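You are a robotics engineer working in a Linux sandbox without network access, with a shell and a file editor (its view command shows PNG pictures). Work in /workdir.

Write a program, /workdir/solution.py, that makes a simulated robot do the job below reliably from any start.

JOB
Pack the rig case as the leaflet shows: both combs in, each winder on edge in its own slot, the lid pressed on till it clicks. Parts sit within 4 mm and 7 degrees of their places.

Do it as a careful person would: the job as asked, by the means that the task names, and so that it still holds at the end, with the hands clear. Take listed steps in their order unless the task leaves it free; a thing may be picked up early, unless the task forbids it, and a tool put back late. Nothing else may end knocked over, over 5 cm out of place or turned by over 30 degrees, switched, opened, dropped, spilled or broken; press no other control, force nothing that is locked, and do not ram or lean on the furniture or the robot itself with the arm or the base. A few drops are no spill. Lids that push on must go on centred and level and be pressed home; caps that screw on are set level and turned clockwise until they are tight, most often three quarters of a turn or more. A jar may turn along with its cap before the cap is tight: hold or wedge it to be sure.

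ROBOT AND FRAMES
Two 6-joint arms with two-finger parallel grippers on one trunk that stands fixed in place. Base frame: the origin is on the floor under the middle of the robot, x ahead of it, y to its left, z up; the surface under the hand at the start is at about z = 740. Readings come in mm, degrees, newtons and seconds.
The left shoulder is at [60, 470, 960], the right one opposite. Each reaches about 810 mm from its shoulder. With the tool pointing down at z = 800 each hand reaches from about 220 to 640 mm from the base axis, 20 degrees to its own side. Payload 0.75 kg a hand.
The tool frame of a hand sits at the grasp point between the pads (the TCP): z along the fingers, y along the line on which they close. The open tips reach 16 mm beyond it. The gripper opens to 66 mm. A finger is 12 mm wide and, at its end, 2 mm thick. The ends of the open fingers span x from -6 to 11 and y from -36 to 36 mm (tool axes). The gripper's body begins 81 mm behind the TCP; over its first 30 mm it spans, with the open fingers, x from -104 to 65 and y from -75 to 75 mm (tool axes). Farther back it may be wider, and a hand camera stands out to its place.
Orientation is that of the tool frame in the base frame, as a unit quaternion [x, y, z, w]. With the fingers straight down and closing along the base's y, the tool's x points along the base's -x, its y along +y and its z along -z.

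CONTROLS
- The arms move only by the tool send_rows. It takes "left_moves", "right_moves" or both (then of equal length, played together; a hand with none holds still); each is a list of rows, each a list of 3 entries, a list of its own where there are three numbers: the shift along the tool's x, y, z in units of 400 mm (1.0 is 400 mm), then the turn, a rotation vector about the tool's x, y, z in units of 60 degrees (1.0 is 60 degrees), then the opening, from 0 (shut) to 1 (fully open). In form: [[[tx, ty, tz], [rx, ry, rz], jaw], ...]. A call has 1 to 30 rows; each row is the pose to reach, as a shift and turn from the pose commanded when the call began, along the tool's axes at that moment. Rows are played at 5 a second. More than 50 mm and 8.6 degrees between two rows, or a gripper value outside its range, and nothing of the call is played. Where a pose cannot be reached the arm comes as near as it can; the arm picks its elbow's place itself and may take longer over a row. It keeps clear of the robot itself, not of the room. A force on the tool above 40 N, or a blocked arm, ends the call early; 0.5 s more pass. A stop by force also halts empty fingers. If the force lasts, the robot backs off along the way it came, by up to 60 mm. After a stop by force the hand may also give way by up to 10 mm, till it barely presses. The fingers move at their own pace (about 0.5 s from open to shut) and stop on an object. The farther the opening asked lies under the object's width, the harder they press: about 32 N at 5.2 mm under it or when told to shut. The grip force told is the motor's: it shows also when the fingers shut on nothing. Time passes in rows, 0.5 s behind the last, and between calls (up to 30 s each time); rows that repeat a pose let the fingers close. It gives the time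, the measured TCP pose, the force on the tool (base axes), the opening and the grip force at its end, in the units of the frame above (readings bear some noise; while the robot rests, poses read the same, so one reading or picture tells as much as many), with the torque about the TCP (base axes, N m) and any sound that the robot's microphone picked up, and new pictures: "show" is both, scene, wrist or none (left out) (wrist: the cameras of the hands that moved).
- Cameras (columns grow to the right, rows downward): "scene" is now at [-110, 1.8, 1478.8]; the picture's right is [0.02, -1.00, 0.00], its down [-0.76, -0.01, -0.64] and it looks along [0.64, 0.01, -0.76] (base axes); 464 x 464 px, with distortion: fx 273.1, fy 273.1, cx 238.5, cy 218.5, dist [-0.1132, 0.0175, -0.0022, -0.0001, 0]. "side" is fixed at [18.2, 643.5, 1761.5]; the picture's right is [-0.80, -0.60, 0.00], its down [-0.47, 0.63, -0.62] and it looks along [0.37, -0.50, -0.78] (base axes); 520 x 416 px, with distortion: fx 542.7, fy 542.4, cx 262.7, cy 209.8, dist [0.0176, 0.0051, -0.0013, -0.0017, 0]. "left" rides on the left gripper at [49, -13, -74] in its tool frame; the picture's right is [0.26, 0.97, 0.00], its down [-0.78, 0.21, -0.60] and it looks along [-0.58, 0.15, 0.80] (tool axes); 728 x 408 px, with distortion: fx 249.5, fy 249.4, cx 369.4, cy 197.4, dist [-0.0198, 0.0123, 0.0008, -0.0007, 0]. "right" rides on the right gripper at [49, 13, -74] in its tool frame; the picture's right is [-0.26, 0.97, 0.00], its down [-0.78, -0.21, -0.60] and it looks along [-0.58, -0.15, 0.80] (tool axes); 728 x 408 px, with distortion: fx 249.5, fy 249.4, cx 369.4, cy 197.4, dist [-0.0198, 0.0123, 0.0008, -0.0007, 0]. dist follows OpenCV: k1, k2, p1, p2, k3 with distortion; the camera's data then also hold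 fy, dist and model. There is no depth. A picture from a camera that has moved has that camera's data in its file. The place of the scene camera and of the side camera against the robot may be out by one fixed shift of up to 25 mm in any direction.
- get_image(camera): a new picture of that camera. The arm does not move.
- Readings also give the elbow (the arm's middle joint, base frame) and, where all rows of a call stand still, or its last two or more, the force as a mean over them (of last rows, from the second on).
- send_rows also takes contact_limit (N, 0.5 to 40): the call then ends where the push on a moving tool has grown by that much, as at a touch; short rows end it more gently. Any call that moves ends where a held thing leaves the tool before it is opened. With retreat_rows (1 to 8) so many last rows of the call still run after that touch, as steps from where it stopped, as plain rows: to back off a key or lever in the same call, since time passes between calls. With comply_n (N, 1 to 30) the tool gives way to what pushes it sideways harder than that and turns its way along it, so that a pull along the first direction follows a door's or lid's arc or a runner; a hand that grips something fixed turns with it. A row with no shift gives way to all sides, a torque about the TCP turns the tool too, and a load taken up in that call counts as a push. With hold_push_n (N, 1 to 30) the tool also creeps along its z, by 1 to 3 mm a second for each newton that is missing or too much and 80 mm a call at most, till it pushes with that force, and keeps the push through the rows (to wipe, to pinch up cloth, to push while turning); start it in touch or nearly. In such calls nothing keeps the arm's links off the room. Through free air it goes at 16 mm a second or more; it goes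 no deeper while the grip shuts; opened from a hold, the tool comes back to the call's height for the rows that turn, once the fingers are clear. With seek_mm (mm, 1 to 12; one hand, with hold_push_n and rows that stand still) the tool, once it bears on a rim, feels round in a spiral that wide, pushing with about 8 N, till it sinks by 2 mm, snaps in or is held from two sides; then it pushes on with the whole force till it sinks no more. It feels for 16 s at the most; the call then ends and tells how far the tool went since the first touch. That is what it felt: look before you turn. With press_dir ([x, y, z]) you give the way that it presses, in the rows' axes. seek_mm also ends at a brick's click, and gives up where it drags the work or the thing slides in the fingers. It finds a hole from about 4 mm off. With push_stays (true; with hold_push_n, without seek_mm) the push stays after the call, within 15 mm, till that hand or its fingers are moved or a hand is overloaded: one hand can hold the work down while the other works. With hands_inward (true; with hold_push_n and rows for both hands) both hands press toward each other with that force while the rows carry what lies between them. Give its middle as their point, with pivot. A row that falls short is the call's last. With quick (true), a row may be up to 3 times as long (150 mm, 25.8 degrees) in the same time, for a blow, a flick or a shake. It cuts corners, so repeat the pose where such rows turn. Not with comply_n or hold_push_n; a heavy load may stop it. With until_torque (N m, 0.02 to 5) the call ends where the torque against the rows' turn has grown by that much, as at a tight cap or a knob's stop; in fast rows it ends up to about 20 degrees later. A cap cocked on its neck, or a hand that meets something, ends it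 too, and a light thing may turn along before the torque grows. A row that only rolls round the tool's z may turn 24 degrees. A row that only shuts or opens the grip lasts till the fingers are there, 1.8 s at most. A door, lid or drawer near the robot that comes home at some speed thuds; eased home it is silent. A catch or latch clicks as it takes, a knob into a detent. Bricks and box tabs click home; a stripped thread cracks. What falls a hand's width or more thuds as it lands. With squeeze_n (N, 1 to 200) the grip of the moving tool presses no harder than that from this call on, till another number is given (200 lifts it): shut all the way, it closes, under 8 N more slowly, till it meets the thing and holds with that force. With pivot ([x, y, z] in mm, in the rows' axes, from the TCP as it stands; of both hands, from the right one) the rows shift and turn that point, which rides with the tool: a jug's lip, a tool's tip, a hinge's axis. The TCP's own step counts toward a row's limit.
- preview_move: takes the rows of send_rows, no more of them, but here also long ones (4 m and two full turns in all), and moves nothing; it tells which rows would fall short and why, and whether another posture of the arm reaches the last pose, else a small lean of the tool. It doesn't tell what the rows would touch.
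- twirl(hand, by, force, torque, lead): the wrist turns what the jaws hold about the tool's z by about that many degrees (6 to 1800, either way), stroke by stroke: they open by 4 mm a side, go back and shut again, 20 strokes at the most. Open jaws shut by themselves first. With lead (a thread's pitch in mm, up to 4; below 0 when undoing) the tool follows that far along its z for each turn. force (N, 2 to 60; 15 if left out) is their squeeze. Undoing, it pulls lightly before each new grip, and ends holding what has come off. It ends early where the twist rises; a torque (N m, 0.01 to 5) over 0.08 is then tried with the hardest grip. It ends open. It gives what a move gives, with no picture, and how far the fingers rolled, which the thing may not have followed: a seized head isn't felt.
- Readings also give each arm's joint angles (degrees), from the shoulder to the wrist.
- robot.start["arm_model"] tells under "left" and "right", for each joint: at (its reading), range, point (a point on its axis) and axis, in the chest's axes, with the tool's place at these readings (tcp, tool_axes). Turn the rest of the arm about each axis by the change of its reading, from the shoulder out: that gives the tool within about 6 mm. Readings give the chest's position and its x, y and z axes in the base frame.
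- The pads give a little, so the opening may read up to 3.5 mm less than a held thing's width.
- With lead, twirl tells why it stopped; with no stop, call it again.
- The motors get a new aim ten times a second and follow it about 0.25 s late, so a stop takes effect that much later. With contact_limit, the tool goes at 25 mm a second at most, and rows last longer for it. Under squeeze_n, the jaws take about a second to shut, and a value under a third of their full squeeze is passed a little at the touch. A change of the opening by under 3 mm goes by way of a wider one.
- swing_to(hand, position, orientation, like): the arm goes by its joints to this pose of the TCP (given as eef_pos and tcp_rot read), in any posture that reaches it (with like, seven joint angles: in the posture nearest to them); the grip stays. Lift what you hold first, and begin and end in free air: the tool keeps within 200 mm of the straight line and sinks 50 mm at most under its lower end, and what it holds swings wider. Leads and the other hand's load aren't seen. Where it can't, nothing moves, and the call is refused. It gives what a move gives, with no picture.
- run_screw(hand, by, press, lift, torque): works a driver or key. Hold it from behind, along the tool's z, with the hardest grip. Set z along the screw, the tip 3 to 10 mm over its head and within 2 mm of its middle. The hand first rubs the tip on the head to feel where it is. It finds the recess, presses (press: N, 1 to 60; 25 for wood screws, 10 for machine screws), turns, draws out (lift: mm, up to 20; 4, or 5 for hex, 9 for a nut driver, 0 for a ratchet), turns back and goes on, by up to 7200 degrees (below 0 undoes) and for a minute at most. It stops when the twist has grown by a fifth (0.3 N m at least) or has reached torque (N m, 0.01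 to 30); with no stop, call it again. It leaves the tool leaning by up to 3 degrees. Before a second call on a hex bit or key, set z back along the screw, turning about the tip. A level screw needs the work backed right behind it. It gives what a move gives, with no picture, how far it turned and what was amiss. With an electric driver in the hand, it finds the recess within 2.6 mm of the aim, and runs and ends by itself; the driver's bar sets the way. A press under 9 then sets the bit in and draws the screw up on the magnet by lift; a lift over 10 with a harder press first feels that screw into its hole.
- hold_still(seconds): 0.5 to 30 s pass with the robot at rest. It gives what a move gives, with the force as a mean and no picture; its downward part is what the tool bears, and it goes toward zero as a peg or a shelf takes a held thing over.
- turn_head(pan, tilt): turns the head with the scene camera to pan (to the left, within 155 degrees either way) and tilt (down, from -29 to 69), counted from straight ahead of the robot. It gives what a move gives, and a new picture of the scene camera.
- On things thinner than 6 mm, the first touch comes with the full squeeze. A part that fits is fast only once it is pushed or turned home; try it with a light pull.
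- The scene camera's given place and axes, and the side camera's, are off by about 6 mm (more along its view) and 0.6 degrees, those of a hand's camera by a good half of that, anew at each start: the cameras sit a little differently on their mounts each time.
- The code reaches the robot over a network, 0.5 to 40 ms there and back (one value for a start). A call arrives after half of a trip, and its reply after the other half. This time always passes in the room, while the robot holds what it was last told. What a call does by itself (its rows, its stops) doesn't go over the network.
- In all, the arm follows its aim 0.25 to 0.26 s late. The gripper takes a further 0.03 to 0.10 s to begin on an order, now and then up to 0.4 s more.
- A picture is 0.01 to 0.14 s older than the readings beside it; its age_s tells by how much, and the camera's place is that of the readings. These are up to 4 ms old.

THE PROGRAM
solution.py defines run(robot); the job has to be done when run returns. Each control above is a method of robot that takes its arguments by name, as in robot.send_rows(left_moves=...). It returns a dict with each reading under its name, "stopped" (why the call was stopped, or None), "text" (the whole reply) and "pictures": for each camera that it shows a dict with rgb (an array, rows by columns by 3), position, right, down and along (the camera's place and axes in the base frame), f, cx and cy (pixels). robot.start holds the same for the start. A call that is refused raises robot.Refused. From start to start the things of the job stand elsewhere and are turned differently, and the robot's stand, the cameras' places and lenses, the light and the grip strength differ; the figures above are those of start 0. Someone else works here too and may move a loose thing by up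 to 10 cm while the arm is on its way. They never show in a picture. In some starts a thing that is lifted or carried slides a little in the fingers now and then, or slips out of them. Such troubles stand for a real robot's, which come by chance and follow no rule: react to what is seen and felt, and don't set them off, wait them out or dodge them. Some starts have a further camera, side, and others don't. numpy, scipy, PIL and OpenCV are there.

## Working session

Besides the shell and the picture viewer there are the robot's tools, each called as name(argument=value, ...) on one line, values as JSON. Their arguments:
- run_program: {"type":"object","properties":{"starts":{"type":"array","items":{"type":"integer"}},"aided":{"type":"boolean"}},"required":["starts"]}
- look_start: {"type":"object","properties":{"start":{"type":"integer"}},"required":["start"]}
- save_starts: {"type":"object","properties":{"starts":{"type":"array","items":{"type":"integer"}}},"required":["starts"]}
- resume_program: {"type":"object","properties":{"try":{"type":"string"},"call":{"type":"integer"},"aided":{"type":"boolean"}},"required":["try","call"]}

Start 0 reads:
t: 0.0
left_eef_pos: [306.4, 738.5, 1070.4]
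left_tcp_rot: [0.0, 1.0, -0.013, -0.012]
left_ft_force: [0.3, 0.8, 1.0]
left_ft_torque: [-0.03, 0.0, -0.02]
left_grip_width: 66.0
left_grip_force: 0.0
left_joint angles: [-47.4, 2.4, 0.0, 85.1, -0.1, 94.6, -47.5]
left_elbow: [109.0, 522.9, 1257.1]
right_eef_pos: [336.1, -109.4, 1044.5]
right_tcp_rot: [0.0, 1.0, -0.004, -0.003]
right_ft_force: [-0.2, 0.2, 1.0]
right_ft_torque: [0.0, -0.03, -0.02]
right_grip_width: 66.0
right_grip_force: 0.0
right_joint angles: [52.5, 19.7, 0.0, 66.1, 0.1, 94.9, 52.5]
right_elbow: [156.2, -344.9, 1221.9]
chest position: [0.0, 0.0, 960.1]
chest axes: [[1.0, 0.0004, 0.0], [-0.0004, 1.0, 0.0], [0.0, 0.0, 1.0]]
head pan, tilt: [1.1, 49.9]
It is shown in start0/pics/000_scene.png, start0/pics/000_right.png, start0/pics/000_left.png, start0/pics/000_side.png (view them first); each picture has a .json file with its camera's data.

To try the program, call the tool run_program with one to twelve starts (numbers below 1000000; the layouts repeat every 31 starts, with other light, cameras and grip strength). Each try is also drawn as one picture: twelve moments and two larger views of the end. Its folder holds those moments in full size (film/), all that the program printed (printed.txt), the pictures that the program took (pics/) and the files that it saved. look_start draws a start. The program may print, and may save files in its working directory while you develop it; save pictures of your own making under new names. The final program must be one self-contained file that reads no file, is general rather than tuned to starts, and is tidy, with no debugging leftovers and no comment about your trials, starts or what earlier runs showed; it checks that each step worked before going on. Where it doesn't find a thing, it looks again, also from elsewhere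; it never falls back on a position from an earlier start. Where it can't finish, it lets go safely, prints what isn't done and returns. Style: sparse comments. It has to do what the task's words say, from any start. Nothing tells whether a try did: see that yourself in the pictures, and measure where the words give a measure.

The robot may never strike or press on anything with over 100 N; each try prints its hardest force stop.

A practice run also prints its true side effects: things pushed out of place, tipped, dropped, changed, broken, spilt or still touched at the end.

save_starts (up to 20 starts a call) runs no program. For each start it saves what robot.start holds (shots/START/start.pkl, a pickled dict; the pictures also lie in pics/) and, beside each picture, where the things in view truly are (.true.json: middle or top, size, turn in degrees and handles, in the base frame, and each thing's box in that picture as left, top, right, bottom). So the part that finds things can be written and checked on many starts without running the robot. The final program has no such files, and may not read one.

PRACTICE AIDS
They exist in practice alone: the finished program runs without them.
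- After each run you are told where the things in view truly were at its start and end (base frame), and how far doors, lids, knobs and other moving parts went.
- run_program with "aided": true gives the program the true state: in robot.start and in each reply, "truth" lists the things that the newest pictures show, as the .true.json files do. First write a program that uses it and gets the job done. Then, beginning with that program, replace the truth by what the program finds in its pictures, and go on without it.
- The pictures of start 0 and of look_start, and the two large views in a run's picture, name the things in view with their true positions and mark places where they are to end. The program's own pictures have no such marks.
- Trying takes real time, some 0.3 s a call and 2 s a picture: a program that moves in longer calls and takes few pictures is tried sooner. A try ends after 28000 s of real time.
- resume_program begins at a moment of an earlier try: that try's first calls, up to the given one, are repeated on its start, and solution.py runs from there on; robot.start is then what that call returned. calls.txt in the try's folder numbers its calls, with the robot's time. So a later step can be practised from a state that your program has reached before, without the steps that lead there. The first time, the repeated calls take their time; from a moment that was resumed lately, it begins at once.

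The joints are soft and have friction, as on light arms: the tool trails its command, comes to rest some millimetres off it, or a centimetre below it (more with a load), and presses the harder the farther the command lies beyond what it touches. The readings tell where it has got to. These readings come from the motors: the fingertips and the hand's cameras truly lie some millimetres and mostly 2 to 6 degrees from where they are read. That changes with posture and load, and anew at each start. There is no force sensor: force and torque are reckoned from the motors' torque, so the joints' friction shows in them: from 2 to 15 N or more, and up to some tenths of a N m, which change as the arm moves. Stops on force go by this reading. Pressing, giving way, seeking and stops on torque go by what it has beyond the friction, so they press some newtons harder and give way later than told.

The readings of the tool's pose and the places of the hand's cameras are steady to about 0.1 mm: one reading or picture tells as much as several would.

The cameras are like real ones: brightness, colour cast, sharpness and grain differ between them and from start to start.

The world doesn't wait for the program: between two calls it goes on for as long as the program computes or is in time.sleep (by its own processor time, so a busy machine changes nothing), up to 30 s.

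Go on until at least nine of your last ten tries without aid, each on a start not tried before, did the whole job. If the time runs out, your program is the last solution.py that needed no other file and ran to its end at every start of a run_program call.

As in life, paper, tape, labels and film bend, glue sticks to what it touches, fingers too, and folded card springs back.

```bash
cd /workdir; ls -laR . | head -60; cat start0/pics/*.json; nproc; free -g; python3 -c "import cv2, scipy, numpy; print(cv2.__version__, scipy.__version__, numpy.__version__)"; pip list 2>/dev/null
```

```text
.:
total 16
drwxr-xr-x  4 agent agent 4096 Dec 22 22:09 .
drwxr-xr-x 22 root  root  4096 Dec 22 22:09 ..
drwxr-xr-x  2 agent agent 4096 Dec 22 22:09 pics
drwxr-xr-x  3 agent agent 4096 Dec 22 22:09 start0

./pics:
total 8
drwxr-xr-x 2 agent agent 4096 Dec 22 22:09 .
drwxr-xr-x 4 agent agent 4096 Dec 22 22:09 ..

./start0:
total 12
drwxr-xr-x 3 agent agent 4096 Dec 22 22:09 .
drwxr-xr-x 4 agent agent 4096 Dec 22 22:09 ..
drwxr-xr-x 2 agent agent 4096 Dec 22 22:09 pics

./start0/pics:
total 1448
drwxr-xr-x 2 agent agent   4096 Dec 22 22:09 .
drwxr-xr-x 3 agent agent   4096 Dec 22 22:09 ..
-rw-r--r-- 1 agent agent    273 Jan  1  1970 000_left.json
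-rw-r--r-- 1 agent agent 325294 Jan  1  1970 000_left.png
-rw-r--r-- 1 agent agent    275 Jan  1  1970 000_right.json
-rw-r--r-- 1 agent agent 462819 Jan  1  1970 000_right.png
-rw-r--r-- 1 agent agent    275 Jan  1  1970 000_scene.json
-rw-r--r-- 1 agent agent 327386 Jan  1  1970 000_scene.png
-rw-r--r-- 1 agent agent    274 Jan  1  1970 000_side.json
-rw-r--r-- 1 agent agent 337016 Jan  1  1970 000_side.png
{"position": [259.6, 726.9, 1145.2], "right": [-0.2555, 0.9667, -0.0195], "down": [0.79, 0.2203, 0.5721], "along": [0.5574, 0.1307, -0.8199], "f": 249.5, "cx": 369.4, "cy": 197.4, "fy": 249.4, "dist": [-0.0198, 0.0123, 0.0008, -0.0007, 0], "model": "radial", "age_s": 0.03}{"position": [288.6, -96.2, 1119.8], "right": [0.2559, 0.9667, -0.01], "down": [0.7797, -0.2003, 0.5932], "along": [0.5713, -0.1596, -0.8051], "f": 249.5, "cx": 369.4, "cy": 197.4, "fy": 249.4, "dist": [-0.0198, 0.0123, 0.0008, -0.0007, 0], "model": "radial", "age_s": 0.037}{"position": [-110.0, 1.8, 1478.8], "right": [0.0188, -0.9998, 0.0], "down": [-0.7643, -0.0144, -0.6448], "along": [0.6446, 0.0121, -0.7644], "f": 273.1, "cx": 238.5, "cy": 218.5, "fy": 273.1, "dist": [-0.1132, 0.0175, -0.0022, -0.0001, 0], "model": "radial", "age_s": 0.043}{"position": [18.2, 643.5, 1761.5], "right": [-0.8015, -0.598, 0.0], "down": [-0.4689, 0.6284, -0.6207], "along": [0.3712, -0.4975, -0.7841], "f": 542.7, "cx": 262.7, "cy": 209.8, "fy": 542.4, "dist": [0.0176, 0.0051, -0.0013, -0.0017, 0], "model": "radial", "age_s": 0.051}2
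               total        used        free      shared  buff/cache   available
Mem:               3           0           3           0           0           3
Swap:              0           0           0
4.12.0 1.16.1 2.3.5
```

View /workdir/start0/pics/000_scene.png

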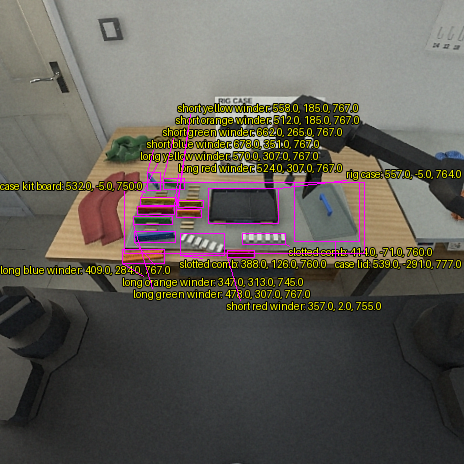

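View /workdir/start0/pics/000_right.png

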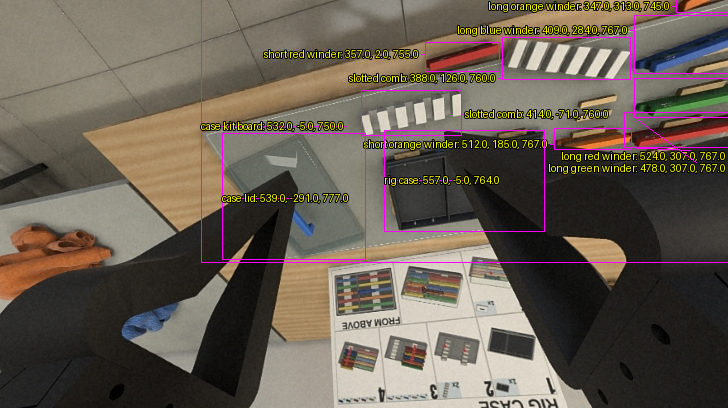

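View /workdir/start0/pics/000_left.png

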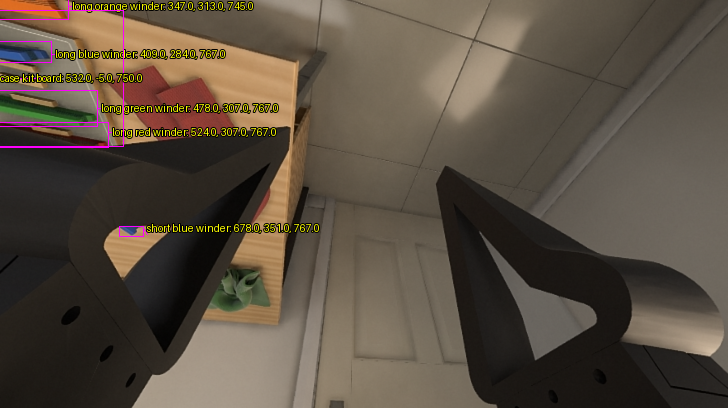

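View /workdir/start0/pics/000_side.png

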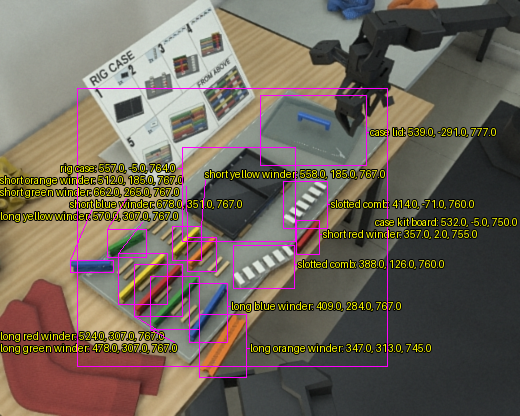

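save_starts(starts=[0,1,2,3,4,5,6,7,8,9,10,11,12,13,14,15,16,17,18,19])

```text
shots/0: start.pkl, pics/000_scene.true.json, pics/000_right.true.json, pics/000_left.true.json, pics/000_side.true.json
shots/1: start.pkl, pics/000_scene.true.json, pics/000_right.true.json, pics/000_left.true.json, pics/000_side.true.json
shots/2: start.pkl, pics/000_scene.true.json, pics/000_right.true.json, pics/000_left.true.json, pics/000_side.true.json
shots/3: start.pkl, pics/000_scene.true.json, pics/000_right.true.json, pics/000_left.true.json, pics/000_side.true.json
shots/4: start.pkl, pics/000_scene.true.json, pics/000_right.true.json, pics/000_left.true.json, pics/000_side.true.json
shots/5: start.pkl, pics/000_scene.true.json, pics/000_right.true.json, pics/000_left.true.json, pics/000_side.true.json
shots/6: start.pkl, pics/000_scene.true.json, pics/000_right.true.json, pics/000_left.true.json, pics/000_side.true.json
shots/7: start.pkl, pics/000_scene.true.json, pics/000_right.true.json, pics/000_left.true.json, pics/000_side.true.json
shots/8: start.pkl, pics/000_scene.true.json, pics/000_right.true.json, pics/000_left.true.json, pics/000_side.true.json
shots/9: start.pkl, pics/000_scene.true.json, pics/000_right.true.json, pics/000_left.true.json, pics/000_side.true.json
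shots/10: start.pkl, pics/000_scene.true.json, pics/000_right.true.json, pics/000_left.true.json, pics/000_side.true.json
shots/11: start.pkl, pics/000_scene.true.json, pics/000_right.true.json, pics/000_left.true.json, pics/000_side.true.json
shots/12: start.pkl, pics/000_scene.true.json, pics/000_right.true.json, pics/000_left.true.json, pics/000_side.true.json
shots/13: start.pkl, pics/000_scene.true.json, pics/000_right.true.json, pics/000_left.true.json, pics/000_side.true.json
shots/14: start.pkl, pics/000_scene.true.json, pics/000_right.true.json, pics/000_left.true.json, pics/000_side.true.json
shots/15: start.pkl, pics/000_scene.true.json, pics/000_right.true.json, pics/000_left.true.json, pics/000_side.true.json
shots/16: start.pkl, pics/000_scene.true.json, pics/000_right.true.json, pics/000_left.true.json, pics/000_side.true.json
shots/17: start.pkl, pics/000_scene.true.json, pics/000_right.true.json, pics/000_left.true.json, pics/000_side.true.json
shots/18: start.pkl, pics/000_scene.true.json, pics/000_right.true.json, pics/000_left.true.json, pics/000_side.true.json
shots/19: start.pkl, pics/000_scene.true.json, pics/000_right.true.json, pics/000_left.true.json, pics/000_side.true.json
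```

look_start(start=1)

```text
t: 0.0
left_eef_pos: [328.3, 716.0, 1041.2]
left_tcp_rot: [0.0, 1.0, -0.011, -0.015]
left_ft_force: [-0.2, -0.3, 0.3]
left_ft_torque: [0.01, 0.0, -0.01]
left_grip_width: 65.9
left_grip_force: 0.1
left_joint angles: [-42.4, 2.4, 0.0, 90.8, -0.2, 89.0, -42.4]
left_elbow: [113.2, 519.1, 1256.9]
right_eef_pos: [365.9, -202.7, 1018.5]
right_tcp_rot: [-0.002, 1.0, -0.004, -0.004]
right_ft_force: [0.0, -1.0, 0.0]
right_ft_torque: [0.02, -0.05, 0.03]
right_grip_width: 65.9
right_grip_force: 0.2
right_joint angles: [41.2, 9.8, 0.0, 85.4, 0.0, 85.5, 41.0]
right_elbow: [142.7, -398.1, 1244.9]
chest position: [-0.0, 0.0, 959.9]
chest axes: [[1.0, 0.0, 0.0], [0.0, 1.0, 0.0], [0.0, 0.0, 1.0]]
head pan, tilt: [-10.6, 47.8]
pictures: runs/002_start1/pics/000_scene.png, runs/002_start1/pics/000_right.png, runs/002_start1/pics/000_left.png, runs/002_start1/pics/000_side.png
```

save_starts(starts=[20,21,22,23,24,25,26,27,28,29,30,31,32,33])

```text
shots/20: start.pkl, pics/000_scene.true.json, pics/000_right.true.json, pics/000_left.true.json, pics/000_side.true.json
shots/21: start.pkl, pics/000_scene.true.json, pics/000_right.true.json, pics/000_left.true.json, pics/000_side.true.json
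shots/22: start.pkl, pics/000_scene.true.json, pics/000_right.true.json, pics/000_left.true.json, pics/000_side.true.json
shots/23: start.pkl, pics/000_scene.true.json, pics/000_right.true.json, pics/000_left.true.json, pics/000_side.true.json
shots/24: start.pkl, pics/000_scene.true.json, pics/000_right.true.json, pics/000_left.true.json, pics/000_side.true.json
shots/25: start.pkl, pics/000_scene.true.json, pics/000_right.true.json, pics/000_left.true.json, pics/000_side.true.json
shots/26: start.pkl, pics/000_scene.true.json, pics/000_right.true.json, pics/000_left.true.json, pics/000_side.true.json
shots/27: start.pkl, pics/000_scene.true.json, pics/000_right.true.json, pics/000_left.true.json, pics/000_side.true.json
shots/28: start.pkl, pics/000_scene.true.json, pics/000_right.true.json, pics/000_left.true.json, pics/000_side.true.json
shots/29: start.pkl, pics/000_scene.true.json, pics/000_right.true.json, pics/000_left.true.json, pics/000_side.true.json
shots/30: start.pkl, pics/000_scene.true.json, pics/000_right.true.json, pics/000_left.true.json, pics/000_side.true.json
shots/31: start.pkl, pics/000_scene.true.json, pics/000_right.true.json, pics/000_left.true.json, pics/000_side.true.json
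shots/32: start.pkl, pics/000_scene.true.json, pics/000_right.true.json, pics/000_left.true.json, pics/000_side.true.json
shots/33: start.pkl, pics/000_scene.true.json, pics/000_right.true.json, pics/000_left.true.json, pics/000_side.true.json
```

```bash
cd /workdir; ls shots/0/pics; cat shots/0/pics/000_scene.true.json; echo; python3 -c "
import pickle
d=pickle.load(open('shots/0/start.pkl','rb'))
for k,v in d.items():
    if k=='pictures':
        for c,p in v.items(): print(c,{a:(b.shape if hasattr(b,'shape') and a=='rgb' else b) for a,b in p.items()})
    else: print(k,repr(v))
"
```

```text
000_left.json
000_left.png
000_left.true.json
000_right.json
000_right.png
000_right.true.json
000_scene.json
000_scene.png
000_scene.true.json
000_side.json
000_side.png
000_side.true.json
{"time_s": 0.0, "things": [{"name": "slotted comb", "centre": [388.0, 126.0, 760.0], "size": [30.0, 139.0, 17.0], "yaw": -19.0, "tilt": 0, "foot_top_z": [752.0, 769.0], "box": [180, 233, 224, 255]}, {"name": "long red winder", "centre": [524.0, 307.0, 767.0], "size": [130.0, 10.0, 30.0], "yaw": -90.0, "tilt": 0, "foot_top_z": [752.0, 782.0], "box": [137, 206, 174, 214]}, {"name": "long yellow winder", "centre": [570.0, 307.0, 767.0], "size": [130.0, 10.0, 30.0], "yaw": -90.0, "tilt": 0, "foot_top_z": [752.0, 782.0], "box": [140, 197, 176, 205]}, {"name": "long blue winder", "centre": [409.0, 284.0, 767.0], "size": [130.0, 10.0, 30.0], "yaw": -81.0, "tilt": 0, "foot_top_z": [752.0, 782.0], "box": [134, 231, 175, 242]}, {"name": "long orange winder", "centre": [347.0, 313.0, 745.0], "size": [130.0, 10.0, 30.0], "yaw": 99.0, "tilt": 90, "foot_top_z": [740.0, 750.0], "box": [122, 249, 164, 263]}, {"name": "long green winder", "centre": [478.0, 307.0, 767.0], "size": [130.0, 10.0, 30.0], "yaw":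 -90.0, "tilt": 0, "foot_top_z": [752.0, 782.0], "box": [133, 216, 172, 224]}, {"name": "slotted comb", "centre": [414.0, -71.0, 760.0], "size": [30.0, 139.0, 17.0], "yaw": 0.0, "tilt": 0, "foot_top_z": [752.0, 769.0], "box": [242, 233, 285, 244]}, {"name": "short blue winder", "centre": [678.0, 351.0, 767.0], "size": [83.0, 10.0, 30.0], "yaw": 39.0, "tilt": 0, "foot_top_z": [752.0, 782.0], "box": [147, 172, 160, 190]}, {"name": "short green winder", "centre": [662.0, 265.0, 767.0], "size": [83.0, 10.0, 30.0], "yaw": -107.0, "tilt": 0, "foot_top_z": [752.0, 782.0], "box": [163, 178, 184, 189]}, {"name": "short orange winder", "centre": [512.0, 185.0, 767.0], "size": [83.0, 10.0, 30.0], "yaw": -90.0, "tilt": 0, "foot_top_z": [752.0, 782.0], "box": [176, 209, 201, 217]}, {"name": "short red winder", "centre": [357.0, 2.0, 755.0], "size": [83.0, 10.0, 30.0], "yaw": 92.0, "tilt": 0, "foot_top_z": [740.0, 770.0], "box": [227, 250, 254, 257]}, {"name": "short yellow winder", "centre": [558.0, 185.0, 767.0], "size": [83.0, 10.0, 30.0], "yaw": -90.0, "tilt": 0, "foot_top_z": [752.0, 782.0], "box": [178, 200, 203, 207]}, {"name": "case lid", "centre": [539.0, -291.0, 777.0], "size": [239.0, 153.0, 50.0], "yaw": -169.0, "tilt": 0, "foot_top_z": [752.0, 802.0], "box": [294, 182, 359, 241]}, {"name": "case kit board", "centre": [532.0, -5.0, 750.0], "size": [780.0, 320.0, 20.0], "yaw": -90.0, "tilt": 0, "foot_top_z": [740.0, 760.0], "box": [124, 182, 364, 253]}, {"name": "rig case", "centre": [557.0, -5.0, 764.0], "size": [239.0, 153.0, 24.0], "yaw": -90.0, "tilt": 0, "foot_top_z": [752.0, 776.0], "box": [208, 188, 278, 223]}]}
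stopped None
text 't: 0.0\nleft_eef_pos: [306.4, 738.5, 1070.4]\nleft_tcp_rot: [0.0, 1.0, -0.013, -0.012]\nleft_ft_force: [0.3, 0.8, 1.0]\nleft_ft_torque: [-0.03, 0.0, -0.02]\nleft_grip_width: 66.0\nleft_grip_force: 0.0\nleft_joint angles: [-47.4, 2.4, 0.0, 85.1, -0.1, 94.6, -47.5]\nleft_elbow: [109.0, 522.9, 1257.1]\nright_eef_pos: [336.1, -109.4, 1044.5]\nright_tcp_rot: [0.0, 1.0, -0.004, -0.003]\nright_ft_force: [-0.2, 0.2, 1.0]\nright_ft_torque: [0.0, -0.03, -0.02]\nright_grip_width: 66.0\nright_grip_force: 0.0\nright_joint angles: [52.5, 19.7, 0.0, 66.1, 0.1, 94.9, 52.5]\nright_elbow: [156.2, -344.9, 1221.9]\nchest position: [0.0, 0.0, 960.1]\nchest axes: [[1.0, 0.0004, 0.0], [-0.0004, 1.0, 0.0], [0.0, 0.0, 1.0]]\nhead pan, tilt: [1.1, 49.9]'
t 0.0
left_eef_pos [306.4, 738.5, 1070.4]
left_tcp_rot [0.0, 1.0, -0.013, -0.012]
left_ft_force [0.3, 0.8, 1.0]
left_ft_torque [-0.03, 0.0, -0.02]
left_grip_width 66.0
left_grip_force 0.0
left_joint angles [-47.4, 2.4, 0.0, 85.1, -0.1, 94.6, -47.5]
left_elbow [109.0, 522.9, 1257.1]
right_eef_pos [336.1, -109.4, 1044.5]
right_tcp_rot [0.0, 1.0, -0.004, -0.003]
right_ft_force [-0.2, 0.2, 1.0]
right_ft_torque [0.0, -0.03, -0.02]
right_grip_width 66.0
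right_grip_force 0.0
right_joint angles [52.5, 19.7, 0.0, 66.1, 0.1, 94.9, 52.5]
right_elbow [156.2, -344.9, 1221.9]
chest position [0.0, 0.0, 960.1]
chest axes [[1.0, 0.0004, 0.0], [-0.0004, 1.0, 0.0], [0.0, 0.0, 1.0]]
head pan, tilt [1.1, 49.9]
scene {'position': array([-110. ,    1.8, 1478.8]), 'right': array([ 0.0188, -0.9998,  0.    ]), 'down': array([-0.7643, -0.0144, -0.6448]), 'along': array([ 0.6446,  0.0121, -0.7644]), 'f': 273.1, 'cx': 238.5, 'cy': 218.5, 'fy': 273.1, 'dist': array([-1.132e-01,  1.750e-02, -2.200e-03, -1.000e-04,  0.000e+00]), 'model': 'radial', 'age_s': 0.043, 'rgb': (464, 464, 3)}
right {'position': array([ 288.6,  -96.2, 1119.8]), 'right': array([ 0.2559,  0.9667, -0.01  ]), 'down': array([ 0.7797, -0.2003,  0.5932]), 'along': array([ 0.5713, -0.1596, -0.8051]), 'f': 249.5, 'cx': 369.4, 'cy': 197.4, 'fy': 249.4, 'dist': array([-0.0198,  0.0123,  0.0008, -0.0007,  0.    ]), 'model': 'radial', 'age_s': 0.037, 'rgb': (408, 728, 3)}
left {'position': array([ 259.6,  726.9, 1145.2]), 'right': array([-0.2555,  0.9667, -0.0195]), 'down': array([0.79  , 0.2203, 0.5721]), 'along': array([ 0.5574,  0.1307, -0.8199]), 'f': 249.5, 'cx': 369.4, 'cy': 197.4, 'fy': 249.4, 'dist': array([-0.0198,  0.0123,  0.0008, -0.0007,  0.    ]), 'model': 'radial', 'age_s': 0.03, 'rgb': (408, 728, 3)}
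side {'position': array([  18.2,  643.5, 1761.5]), 'right': array([-0.8015, -0.598 ,  0.    ]), 'down': array([-0.4689,  0.6284, -0.6207]), 'along': array([ 0.3712, -0.4975, -0.7841]), 'f': 542.7, 'cx': 262.7, 'cy': 209.8, 'fy': 542.4, 'dist': array([ 0.0176,  0.0051, -0.0013, -0.0017,  0.    ]), 'model': 'radial', 'age_s': 0.051, 'rgb': (416, 520, 3)}
arm_model {'left': {'at': [-47.42, 2.43, 0.0, 85.12, -0.05, 94.58, -47.5], 'range': [[-175.0, 175.0], [-104.0, 70.0], [0.0, 0.0], [2.0, 178.0], [-175.0, 175.0], [-105.0, 126.0], [-175.0, 175.0]], 'point': [[60.0, 470.0, -48.0], [60.0, 470.0, 0.0], [60.0, 470.0, 0.0], [108.9, 523.2, 297.2], [244.1, 670.3, 305.7], [311.7, 743.9, 310.0], [309.0, 741.1, 205.3]], 'axis': [[0.0, 0.0, -1.0], [-0.7363, 0.6766, 0.0], [0.0, 0.0, 0.0], [-0.7363, 0.6766, 0.0], [-0.676, -0.7357, -0.0426], [-0.7364, 0.6766, 0.0009], [0.0259, 0.0269, 0.9993]], 'slides': [False, False, False, False, False, False, False], 'tcp': [306.6, 738.5, 110.4], 'tool_axes': [[-0.9997, 0.0009, 0.0251], [0.0002, 0.9996, -0.0269], [-0.0251, -0.0269, -0.9993]]}, 'right': {'at': [52.51, 19.74, 0.0, 66.09, 0.08, 94.87, 52.46], 'range': [[-175.0, 175.0], [-104.0, 70.0], [0.0, 0.0], [2.0, 178.0], [-175.0, 175.0], [-105.0, 126.0], [-175.0, 175.0]], 'point': [[60.0, -470.0, -48.1], [60.0, -470.0, 0.0], [60.0, -470.0, 0.0], [155.8, -345.1, 262.3], [277.2, -186.9, 276.8], [337.9, -107.7, 284.1], [337.0, -108.7, 179.4]], 'axis': [[0.0, 0.0, 1.0], [-0.7934, 0.6086, 0.0], [0.0, 0.0, 0.0], [-0.7934, 0.6086, 0.0], [0.607, 0.7913, 0.0728], [-0.7935, 0.6086, 0.0013], [-0.0084, -0.0087, -0.9999]], 'slides': [False, False, False, False, False, False, False], 'tcp': [336.3, -109.5, 84.4], 'tool_axes': [[-1.0, -0.0001, 0.0076], [-0.0002, 1.0, -0.0087], [-0.0076, -0.0087, -0.9999]]}}
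```

View /workdir/runs/002_start1/pics/000_side.png

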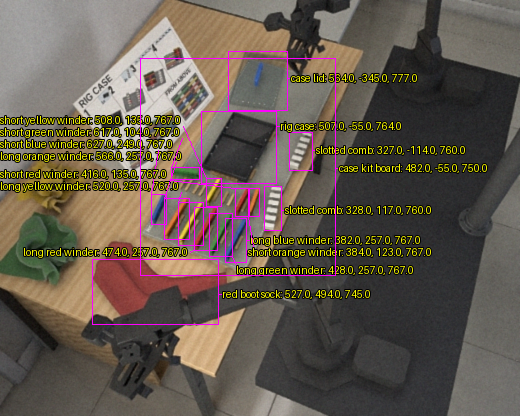

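```bash
cd /workdir; cat > tab.py <<'E'
import json,glob,pickle,numpy as np
for s in range(34):
    T={}
    for f in glob.glob(f'shots/{s}/pics/*.true.json'):
        for t in json.load(open(f))['things']:
            T[(t['name'],tuple(t['centre']))]=t
    d=pickle.load(open(f'shots/{s}/start.pkl','rb'))
    print('==',s,list(d['pictures']),d['left_eef_pos'],d['right_eef_pos'],d['head pan, tilt'],d['chest position'], {c:(p['rgb'].shape[:2],p['f']) for c,p in d['pictures'].items()})
    for k in sorted(T):
        t=T[k]
        print('   ',t['name'],t['centre'],t['size'] if s<2 or 'winder' not in t['name'] else '',t.get('yaw'),t.get('tilt'),{a:b for a,b in t.items() if a not in('name','centre','size','yaw','tilt','box','foot_top_z')} or '')
E
python3 tab.py > tab.txt; head -150 tab.txt; grep == tab.txt
```

```text
== 0 ['scene', 'right', 'left', 'side'] [306.4, 738.5, 1070.4] [336.1, -109.4, 1044.5] [1.1, 49.9] [0.0, 0.0, 960.1] {'scene': ((464, 464), 273.1), 'right': ((408, 728), 249.5), 'left': ((408, 728), 249.5), 'side': ((416, 520), 542.7)}
    case kit board [532.0, -5.0, 750.0] [780.0, 320.0, 20.0] -90.0 0 
    case lid [539.0, -291.0, 777.0] [239.0, 153.0, 50.0] -169.0 0 
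    long blue winder [409.0, 284.0, 767.0] [130.0, 10.0, 30.0] -81.0 0 
    long green winder [478.0, 307.0, 767.0] [130.0, 10.0, 30.0] -90.0 0 
    long orange winder [347.0, 313.0, 745.0] [130.0, 10.0, 30.0] 99.0 90 
    long red winder [524.0, 307.0, 767.0] [130.0, 10.0, 30.0] -90.0 0 
    long yellow winder [570.0, 307.0, 767.0] [130.0, 10.0, 30.0] -90.0 0 
    rig case [557.0, -5.0, 764.0] [239.0, 153.0, 24.0] -90.0 0 
    short blue winder [678.0, 351.0, 767.0] [83.0, 10.0, 30.0] 39.0 0 
    short green winder [662.0, 265.0, 767.0] [83.0, 10.0, 30.0] -107.0 0 
    short orange winder [512.0, 185.0, 767.0] [83.0, 10.0, 30.0] -90.0 0 
    short red winder [357.0, 2.0, 755.0] [83.0, 10.0, 30.0] 92.0 0 
    short yellow winder [558.0, 185.0, 767.0] [83.0, 10.0, 30.0] -90.0 0 
    slotted comb [388.0, 126.0, 760.0] [30.0, 139.0, 17.0] -19.0 0 
    slotted comb [414.0, -71.0, 760.0] [30.0, 139.0, 17.0] 0.0 0 
== 1 ['scene', 'right', 'left', 'side'] [328.3, 716.0, 1041.2] [365.9, -202.7, 1018.5] [-10.6, 47.8] [-0.0, 0.0, 959.9] {'scene': ((464, 464), 248.4), 'right': ((408, 728), 249.5), 'left': ((408, 728), 249.5), 'side': ((416, 520), 537.9)}
    case kit board [482.0, -55.0, 750.0] [780.0, 320.0, 20.0] -90.0 0 
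    case lid [564.0, -345.0, 777.0] [239.0, 153.0, 50.0] -79.0 0 
    long blue winder [382.0, 257.0, 767.0] [130.0, 10.0, 30.0] -90.0 0 
    long green winder [428.0, 257.0, 767.0] [130.0, 10.0, 30.0] -90.0 0 
    long orange winder [566.0, 257.0, 767.0] [130.0, 10.0, 30.0] -90.0 0 
    long red winder [474.0, 257.0, 767.0] [130.0, 10.0, 30.0] -90.0 0 
    long yellow winder [520.0, 257.0, 767.0] [130.0, 10.0, 30.0] -90.0 0 
== 0 ['scene', 'right', 'left', 'side'] [306.4, 738.5, 1070.4] [336.1, -109.4, 1044.5] [1.1, 49.9] [0.0, 0.0, 960.1] {'scene': ((464, 464), 273.1), 'right': ((408, 728), 249.5), 'left': ((408, 728), 249.5), 'side': ((416, 520), 542.7)}
== 1 ['scene', 'right', 'left', 'side'] [328.3, 716.0, 1041.2] [365.9, -202.7, 1018.5] [-10.6, 47.8] [-0.0, 0.0, 959.9] {'scene': ((464, 464), 248.4), 'right': ((408, 728), 249.5), 'left': ((408, 728), 249.5), 'side': ((416, 520), 537.9)}Traceback (most recent call last):
  File "/workdir/tab.py", line 11, in <module>
    print('   ',t['name'],t['centre'],t['size'] if s<2 or 'winder' not in t['name'] else '',t.get('yaw'),t.get('tilt'),{a:b for a,b in t.items() if a not in('name','centre','size','yaw','tilt','box','foot_top_z')} or '')
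                                      ~^^^^^^^^
KeyError: 'size'
```

```bash
cd /workdir; mkdir -p v; python3 -c "
import cv2,numpy as np
for k in range(3):
    ims=[cv2.resize(cv2.imread(f'shots/{s}/pics/000_side.png'),(520,416)) for s in range(k*12,min(34,k*12+12))]
    while len(ims)<12: ims.append(ims[0]*0)
    cv2.imwrite(f'v/side{k}.png',np.vstack([np.hstack(ims[i*4:i*4+4]) for i in range(3)]))
im=cv2.imread('shots/0/pics/000_right.png'); cv2.imwrite('v/r0.png',cv2.resize(im[::-1,::-1],None,fx=2.5,fy=2.5,interpolation=cv2.INTER_CUBIC))
"
```

```text
(no output)
```

View /workdir/v/side0.png

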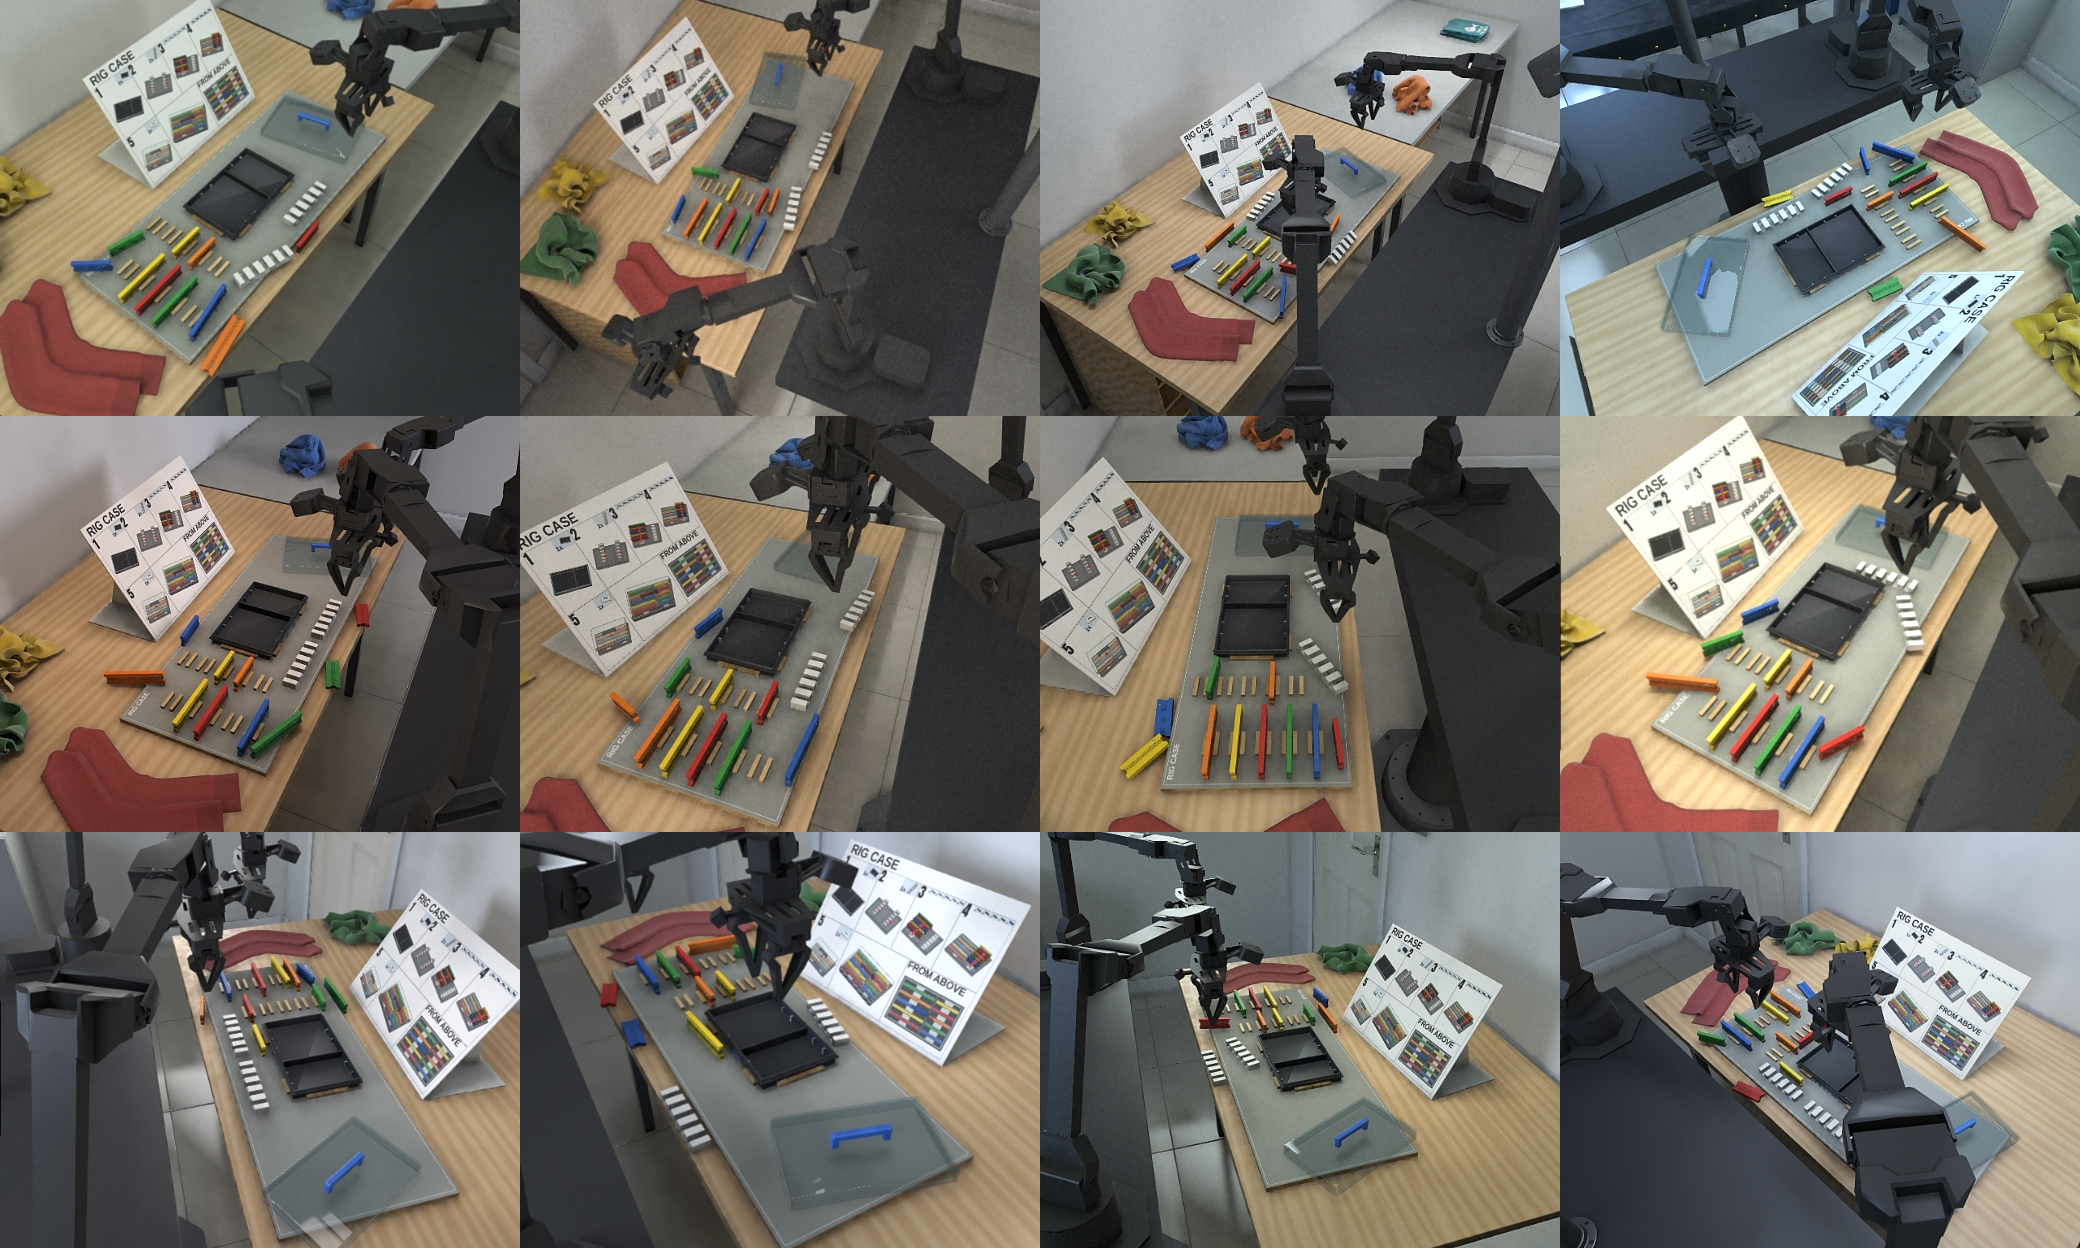

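View /workdir/v/r0.png

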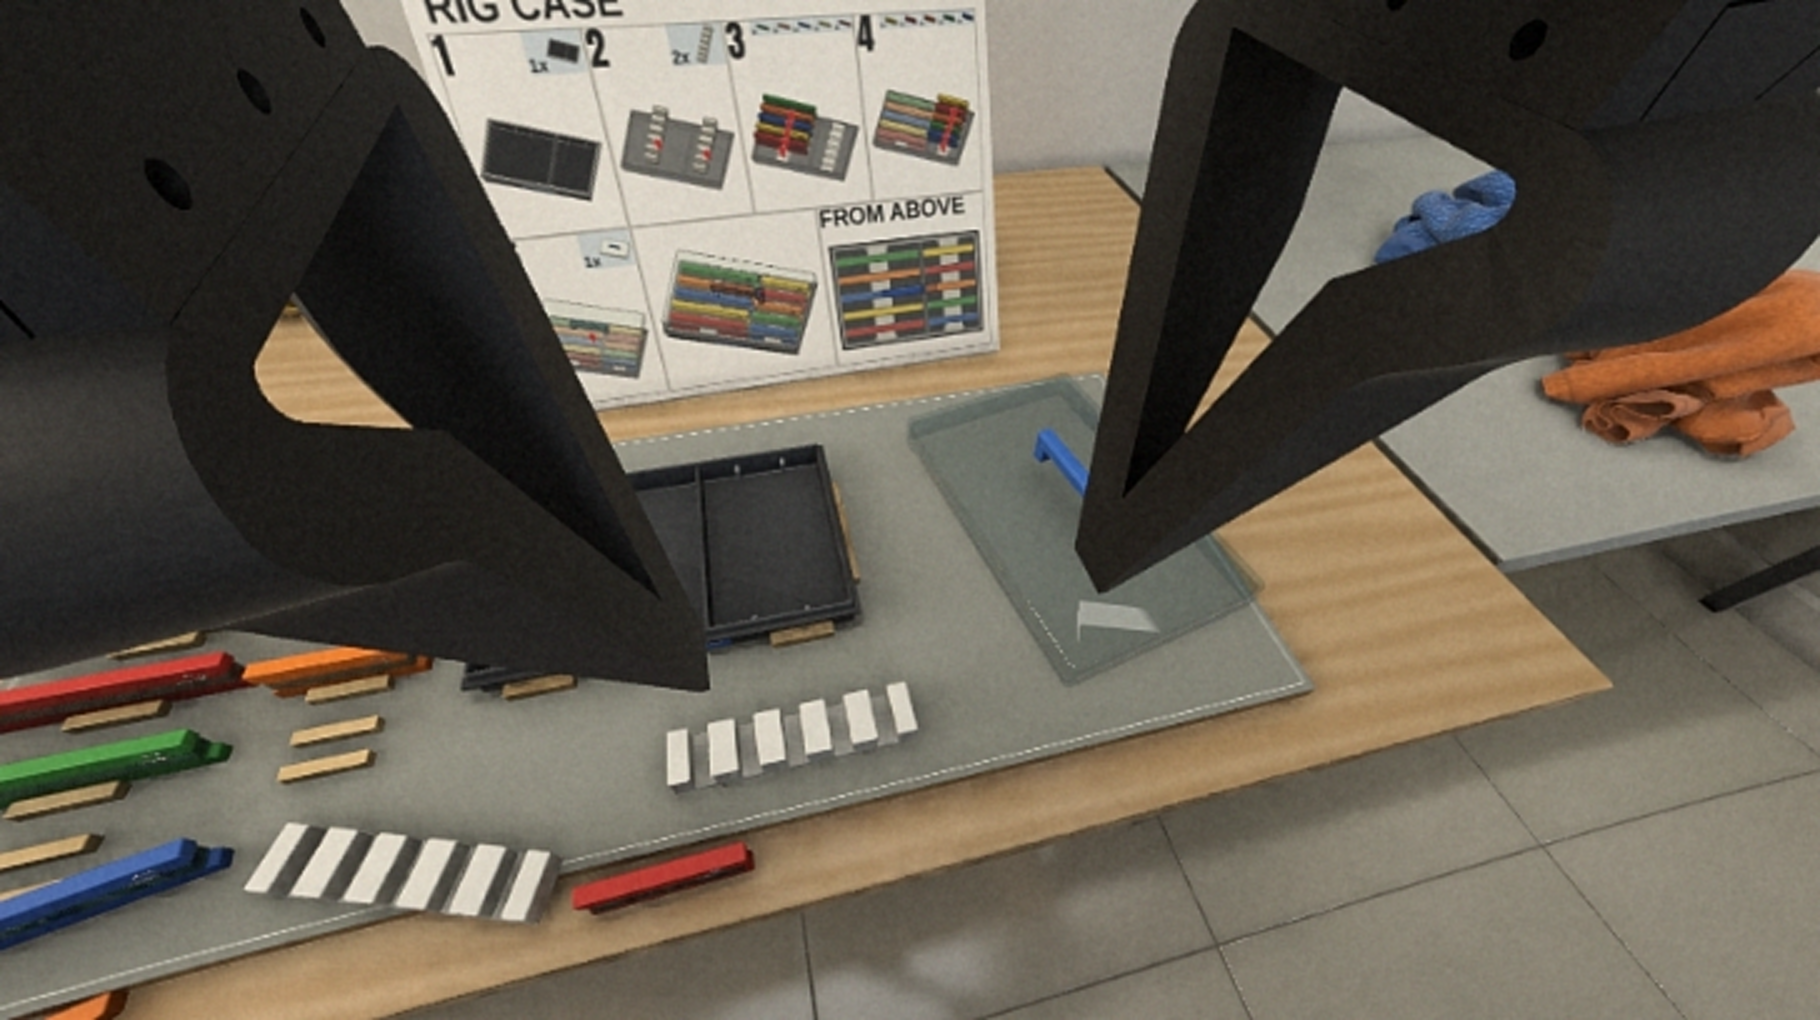

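```bash
cd /workdir; cat > tab.py <<'E'
import json,glob,pickle,numpy as np
for s in range(34):
    T={}
    for f in glob.glob(f'shots/{s}/pics/*.true.json'):
        for t in json.load(open(f))['things']:
            if 'size' in t: T[(t['name'],tuple(t['centre']))]=t
    d=pickle.load(open(f'shots/{s}/start.pkl','rb'))
    b=[t for t in T.values() if t['name']=='case kit board'][0]
    c=[t for t in T.values() if t['name']=='rig case'][0]
    l=[t for t in T.values() if t['name']=='case lid'][0]
    I=lambda v:[int(x) for x in v]
    print('==',s,'L',I(d['left_eef_pos']),'R',I(d['right_eef_pos']),'board',I(b['centre']),b['yaw'],'case',I(c['centre']),c['yaw'],I(c['size']),'lid',I(l['centre']),l['yaw'],l['tilt'],len(T))
    o=[]
    for k in sorted(T):
        t=T[k]
        if 'winder' in t['name'] or 'comb' in t['name']:
            if 'winder' in t['name'] and t['yaw']==b['yaw'] and t['tilt']==0: continue
            o.append(''.join(w[0] for w in t['name'].split()[:2])+str(I(t['centre'])).replace(' ','')+'%d'%t['yaw']+('/T%d'%t['tilt'] if t['tilt'] else ''))
    print('    ',' '.join(o))
E
python3 tab.py
```

```text
== 0 L [306, 738, 1070] R [336, -109, 1044] board [532, -5, 750] -90.0 case [557, -5, 764] -90.0 [239, 153, 24] lid [539, -291, 777] -169.0 0 15
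     lb[409,284,767]-81 lo[347,313,745]99/T90 sb[678,351,767]39 sg[662,265,767]-107 sr[357,2,755]92 sc[388,126,760]-19 sc[414,-71,760]0
== 1 L [328, 716, 1041] R [365, -202, 1018] board [482, -55, 750] -90.0 case [507, -55, 764] -90.0 [239, 153, 24] lid [564, -345, 777] -79.0 0 15
     sb[627,249,767]-83 sg[617,104,767]12 so[384,123,767]-84 sc[327,-114,760]-178 sc[328,117,760]-168
== 2 L [352, 42, 999] R [408, -404, 1021] board [482, -155, 750] -90.0 case [507, -155, 764] -90.0 [239, 153, 24] lid [480, -444, 777] -21.0 0 15
     lb[344,156,767]121 sb[670,196,751]-116/T101 so[375,-170,767]103 sr[375,57,767]17 sc[311,-110,755]-178/T38 sc[630,-126,760]6
== 3 L [424, 358, 996] R [338, -99, 1003] board [482, 45, 750] -90.0 case [507, 45, 764] -90.0 [239, 153, 24] lid [439, -249, 777] -36.0 0 15
     lb[342,369,767]33 lo[653,355,765]-159/T10 sb[325,279,767]160 sg[667,106,745]-97/T90 sr[391,148,767]-91 sy[300,8,745]-100/T90 sc[334,163,760]15 sc[364,-21,760]0
== 4 L [311, 169, 1067] R [327, -133, 988] board [532, -5, 750] -90.0 case [557, -5, 764] -90.0 [239, 153, 24] lid [502, -327, 777] -161.0 0 15
     lg[384,305,767]-113 lo[719,286,763]-162/T8 sb[687,108,767]-85 sg[344,87,745]110/T90 sr[344,-140,745]-70/T90 sc[414,-71,760]0 sc[414,101,760]0
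== 5 L [315, 161, 1064] R [339, -101, 1015] board [482, -5, 750] -90.0 case [507, -5, 764] -90.0 [239, 153, 24] lid [478, -347, 777] 83.0 0 15
     lb[327,256,767]-94 sb[618,21,767]-105 so[656,279,764]-25/T14 sc[325,-143,760]-9 sc[364,101,760]0
== 6 L [348, 61, 962] R [373, -273, 990] board [482, -105, 750] -90.0 case [507, -105, 764] -90.0 [239, 153, 24] lid [452, -395, 777] 0.0 0 15
     sb[662,148,745]97/T90 sg[577,72,767]-96 sr[344,215,767]-86 sy[679,226,751]-135/T95 sc[352,-181,760]28 sc[364,39,760]-149
== 7 L [305, 180, 1080] R [272, -98, 1061] board [482, 45, 750] -90.0 case [507, 45, 764] -90.0 [239, 153, 24] lid [492, -249, 777] -177.0 0 15
     lo[641,344,767]22 sb[621,127,767]61 sg[636,233,767]57 sr[335,313,767]60 sc[346,-2,760]34 sc[442,-105,760]-91Traceback (most recent call last):
  File "/workdir/tab.py", line 8, in <module>
    b=[t for t in T.values() if t['name']=='case kit board'][0]
      ~~~~~~~~~~~~~~~~~~~~~~~~~~~~~~~~~~~~~~~~~~~~~~~~~~~~~~^^^
IndexError: list index out of range
```

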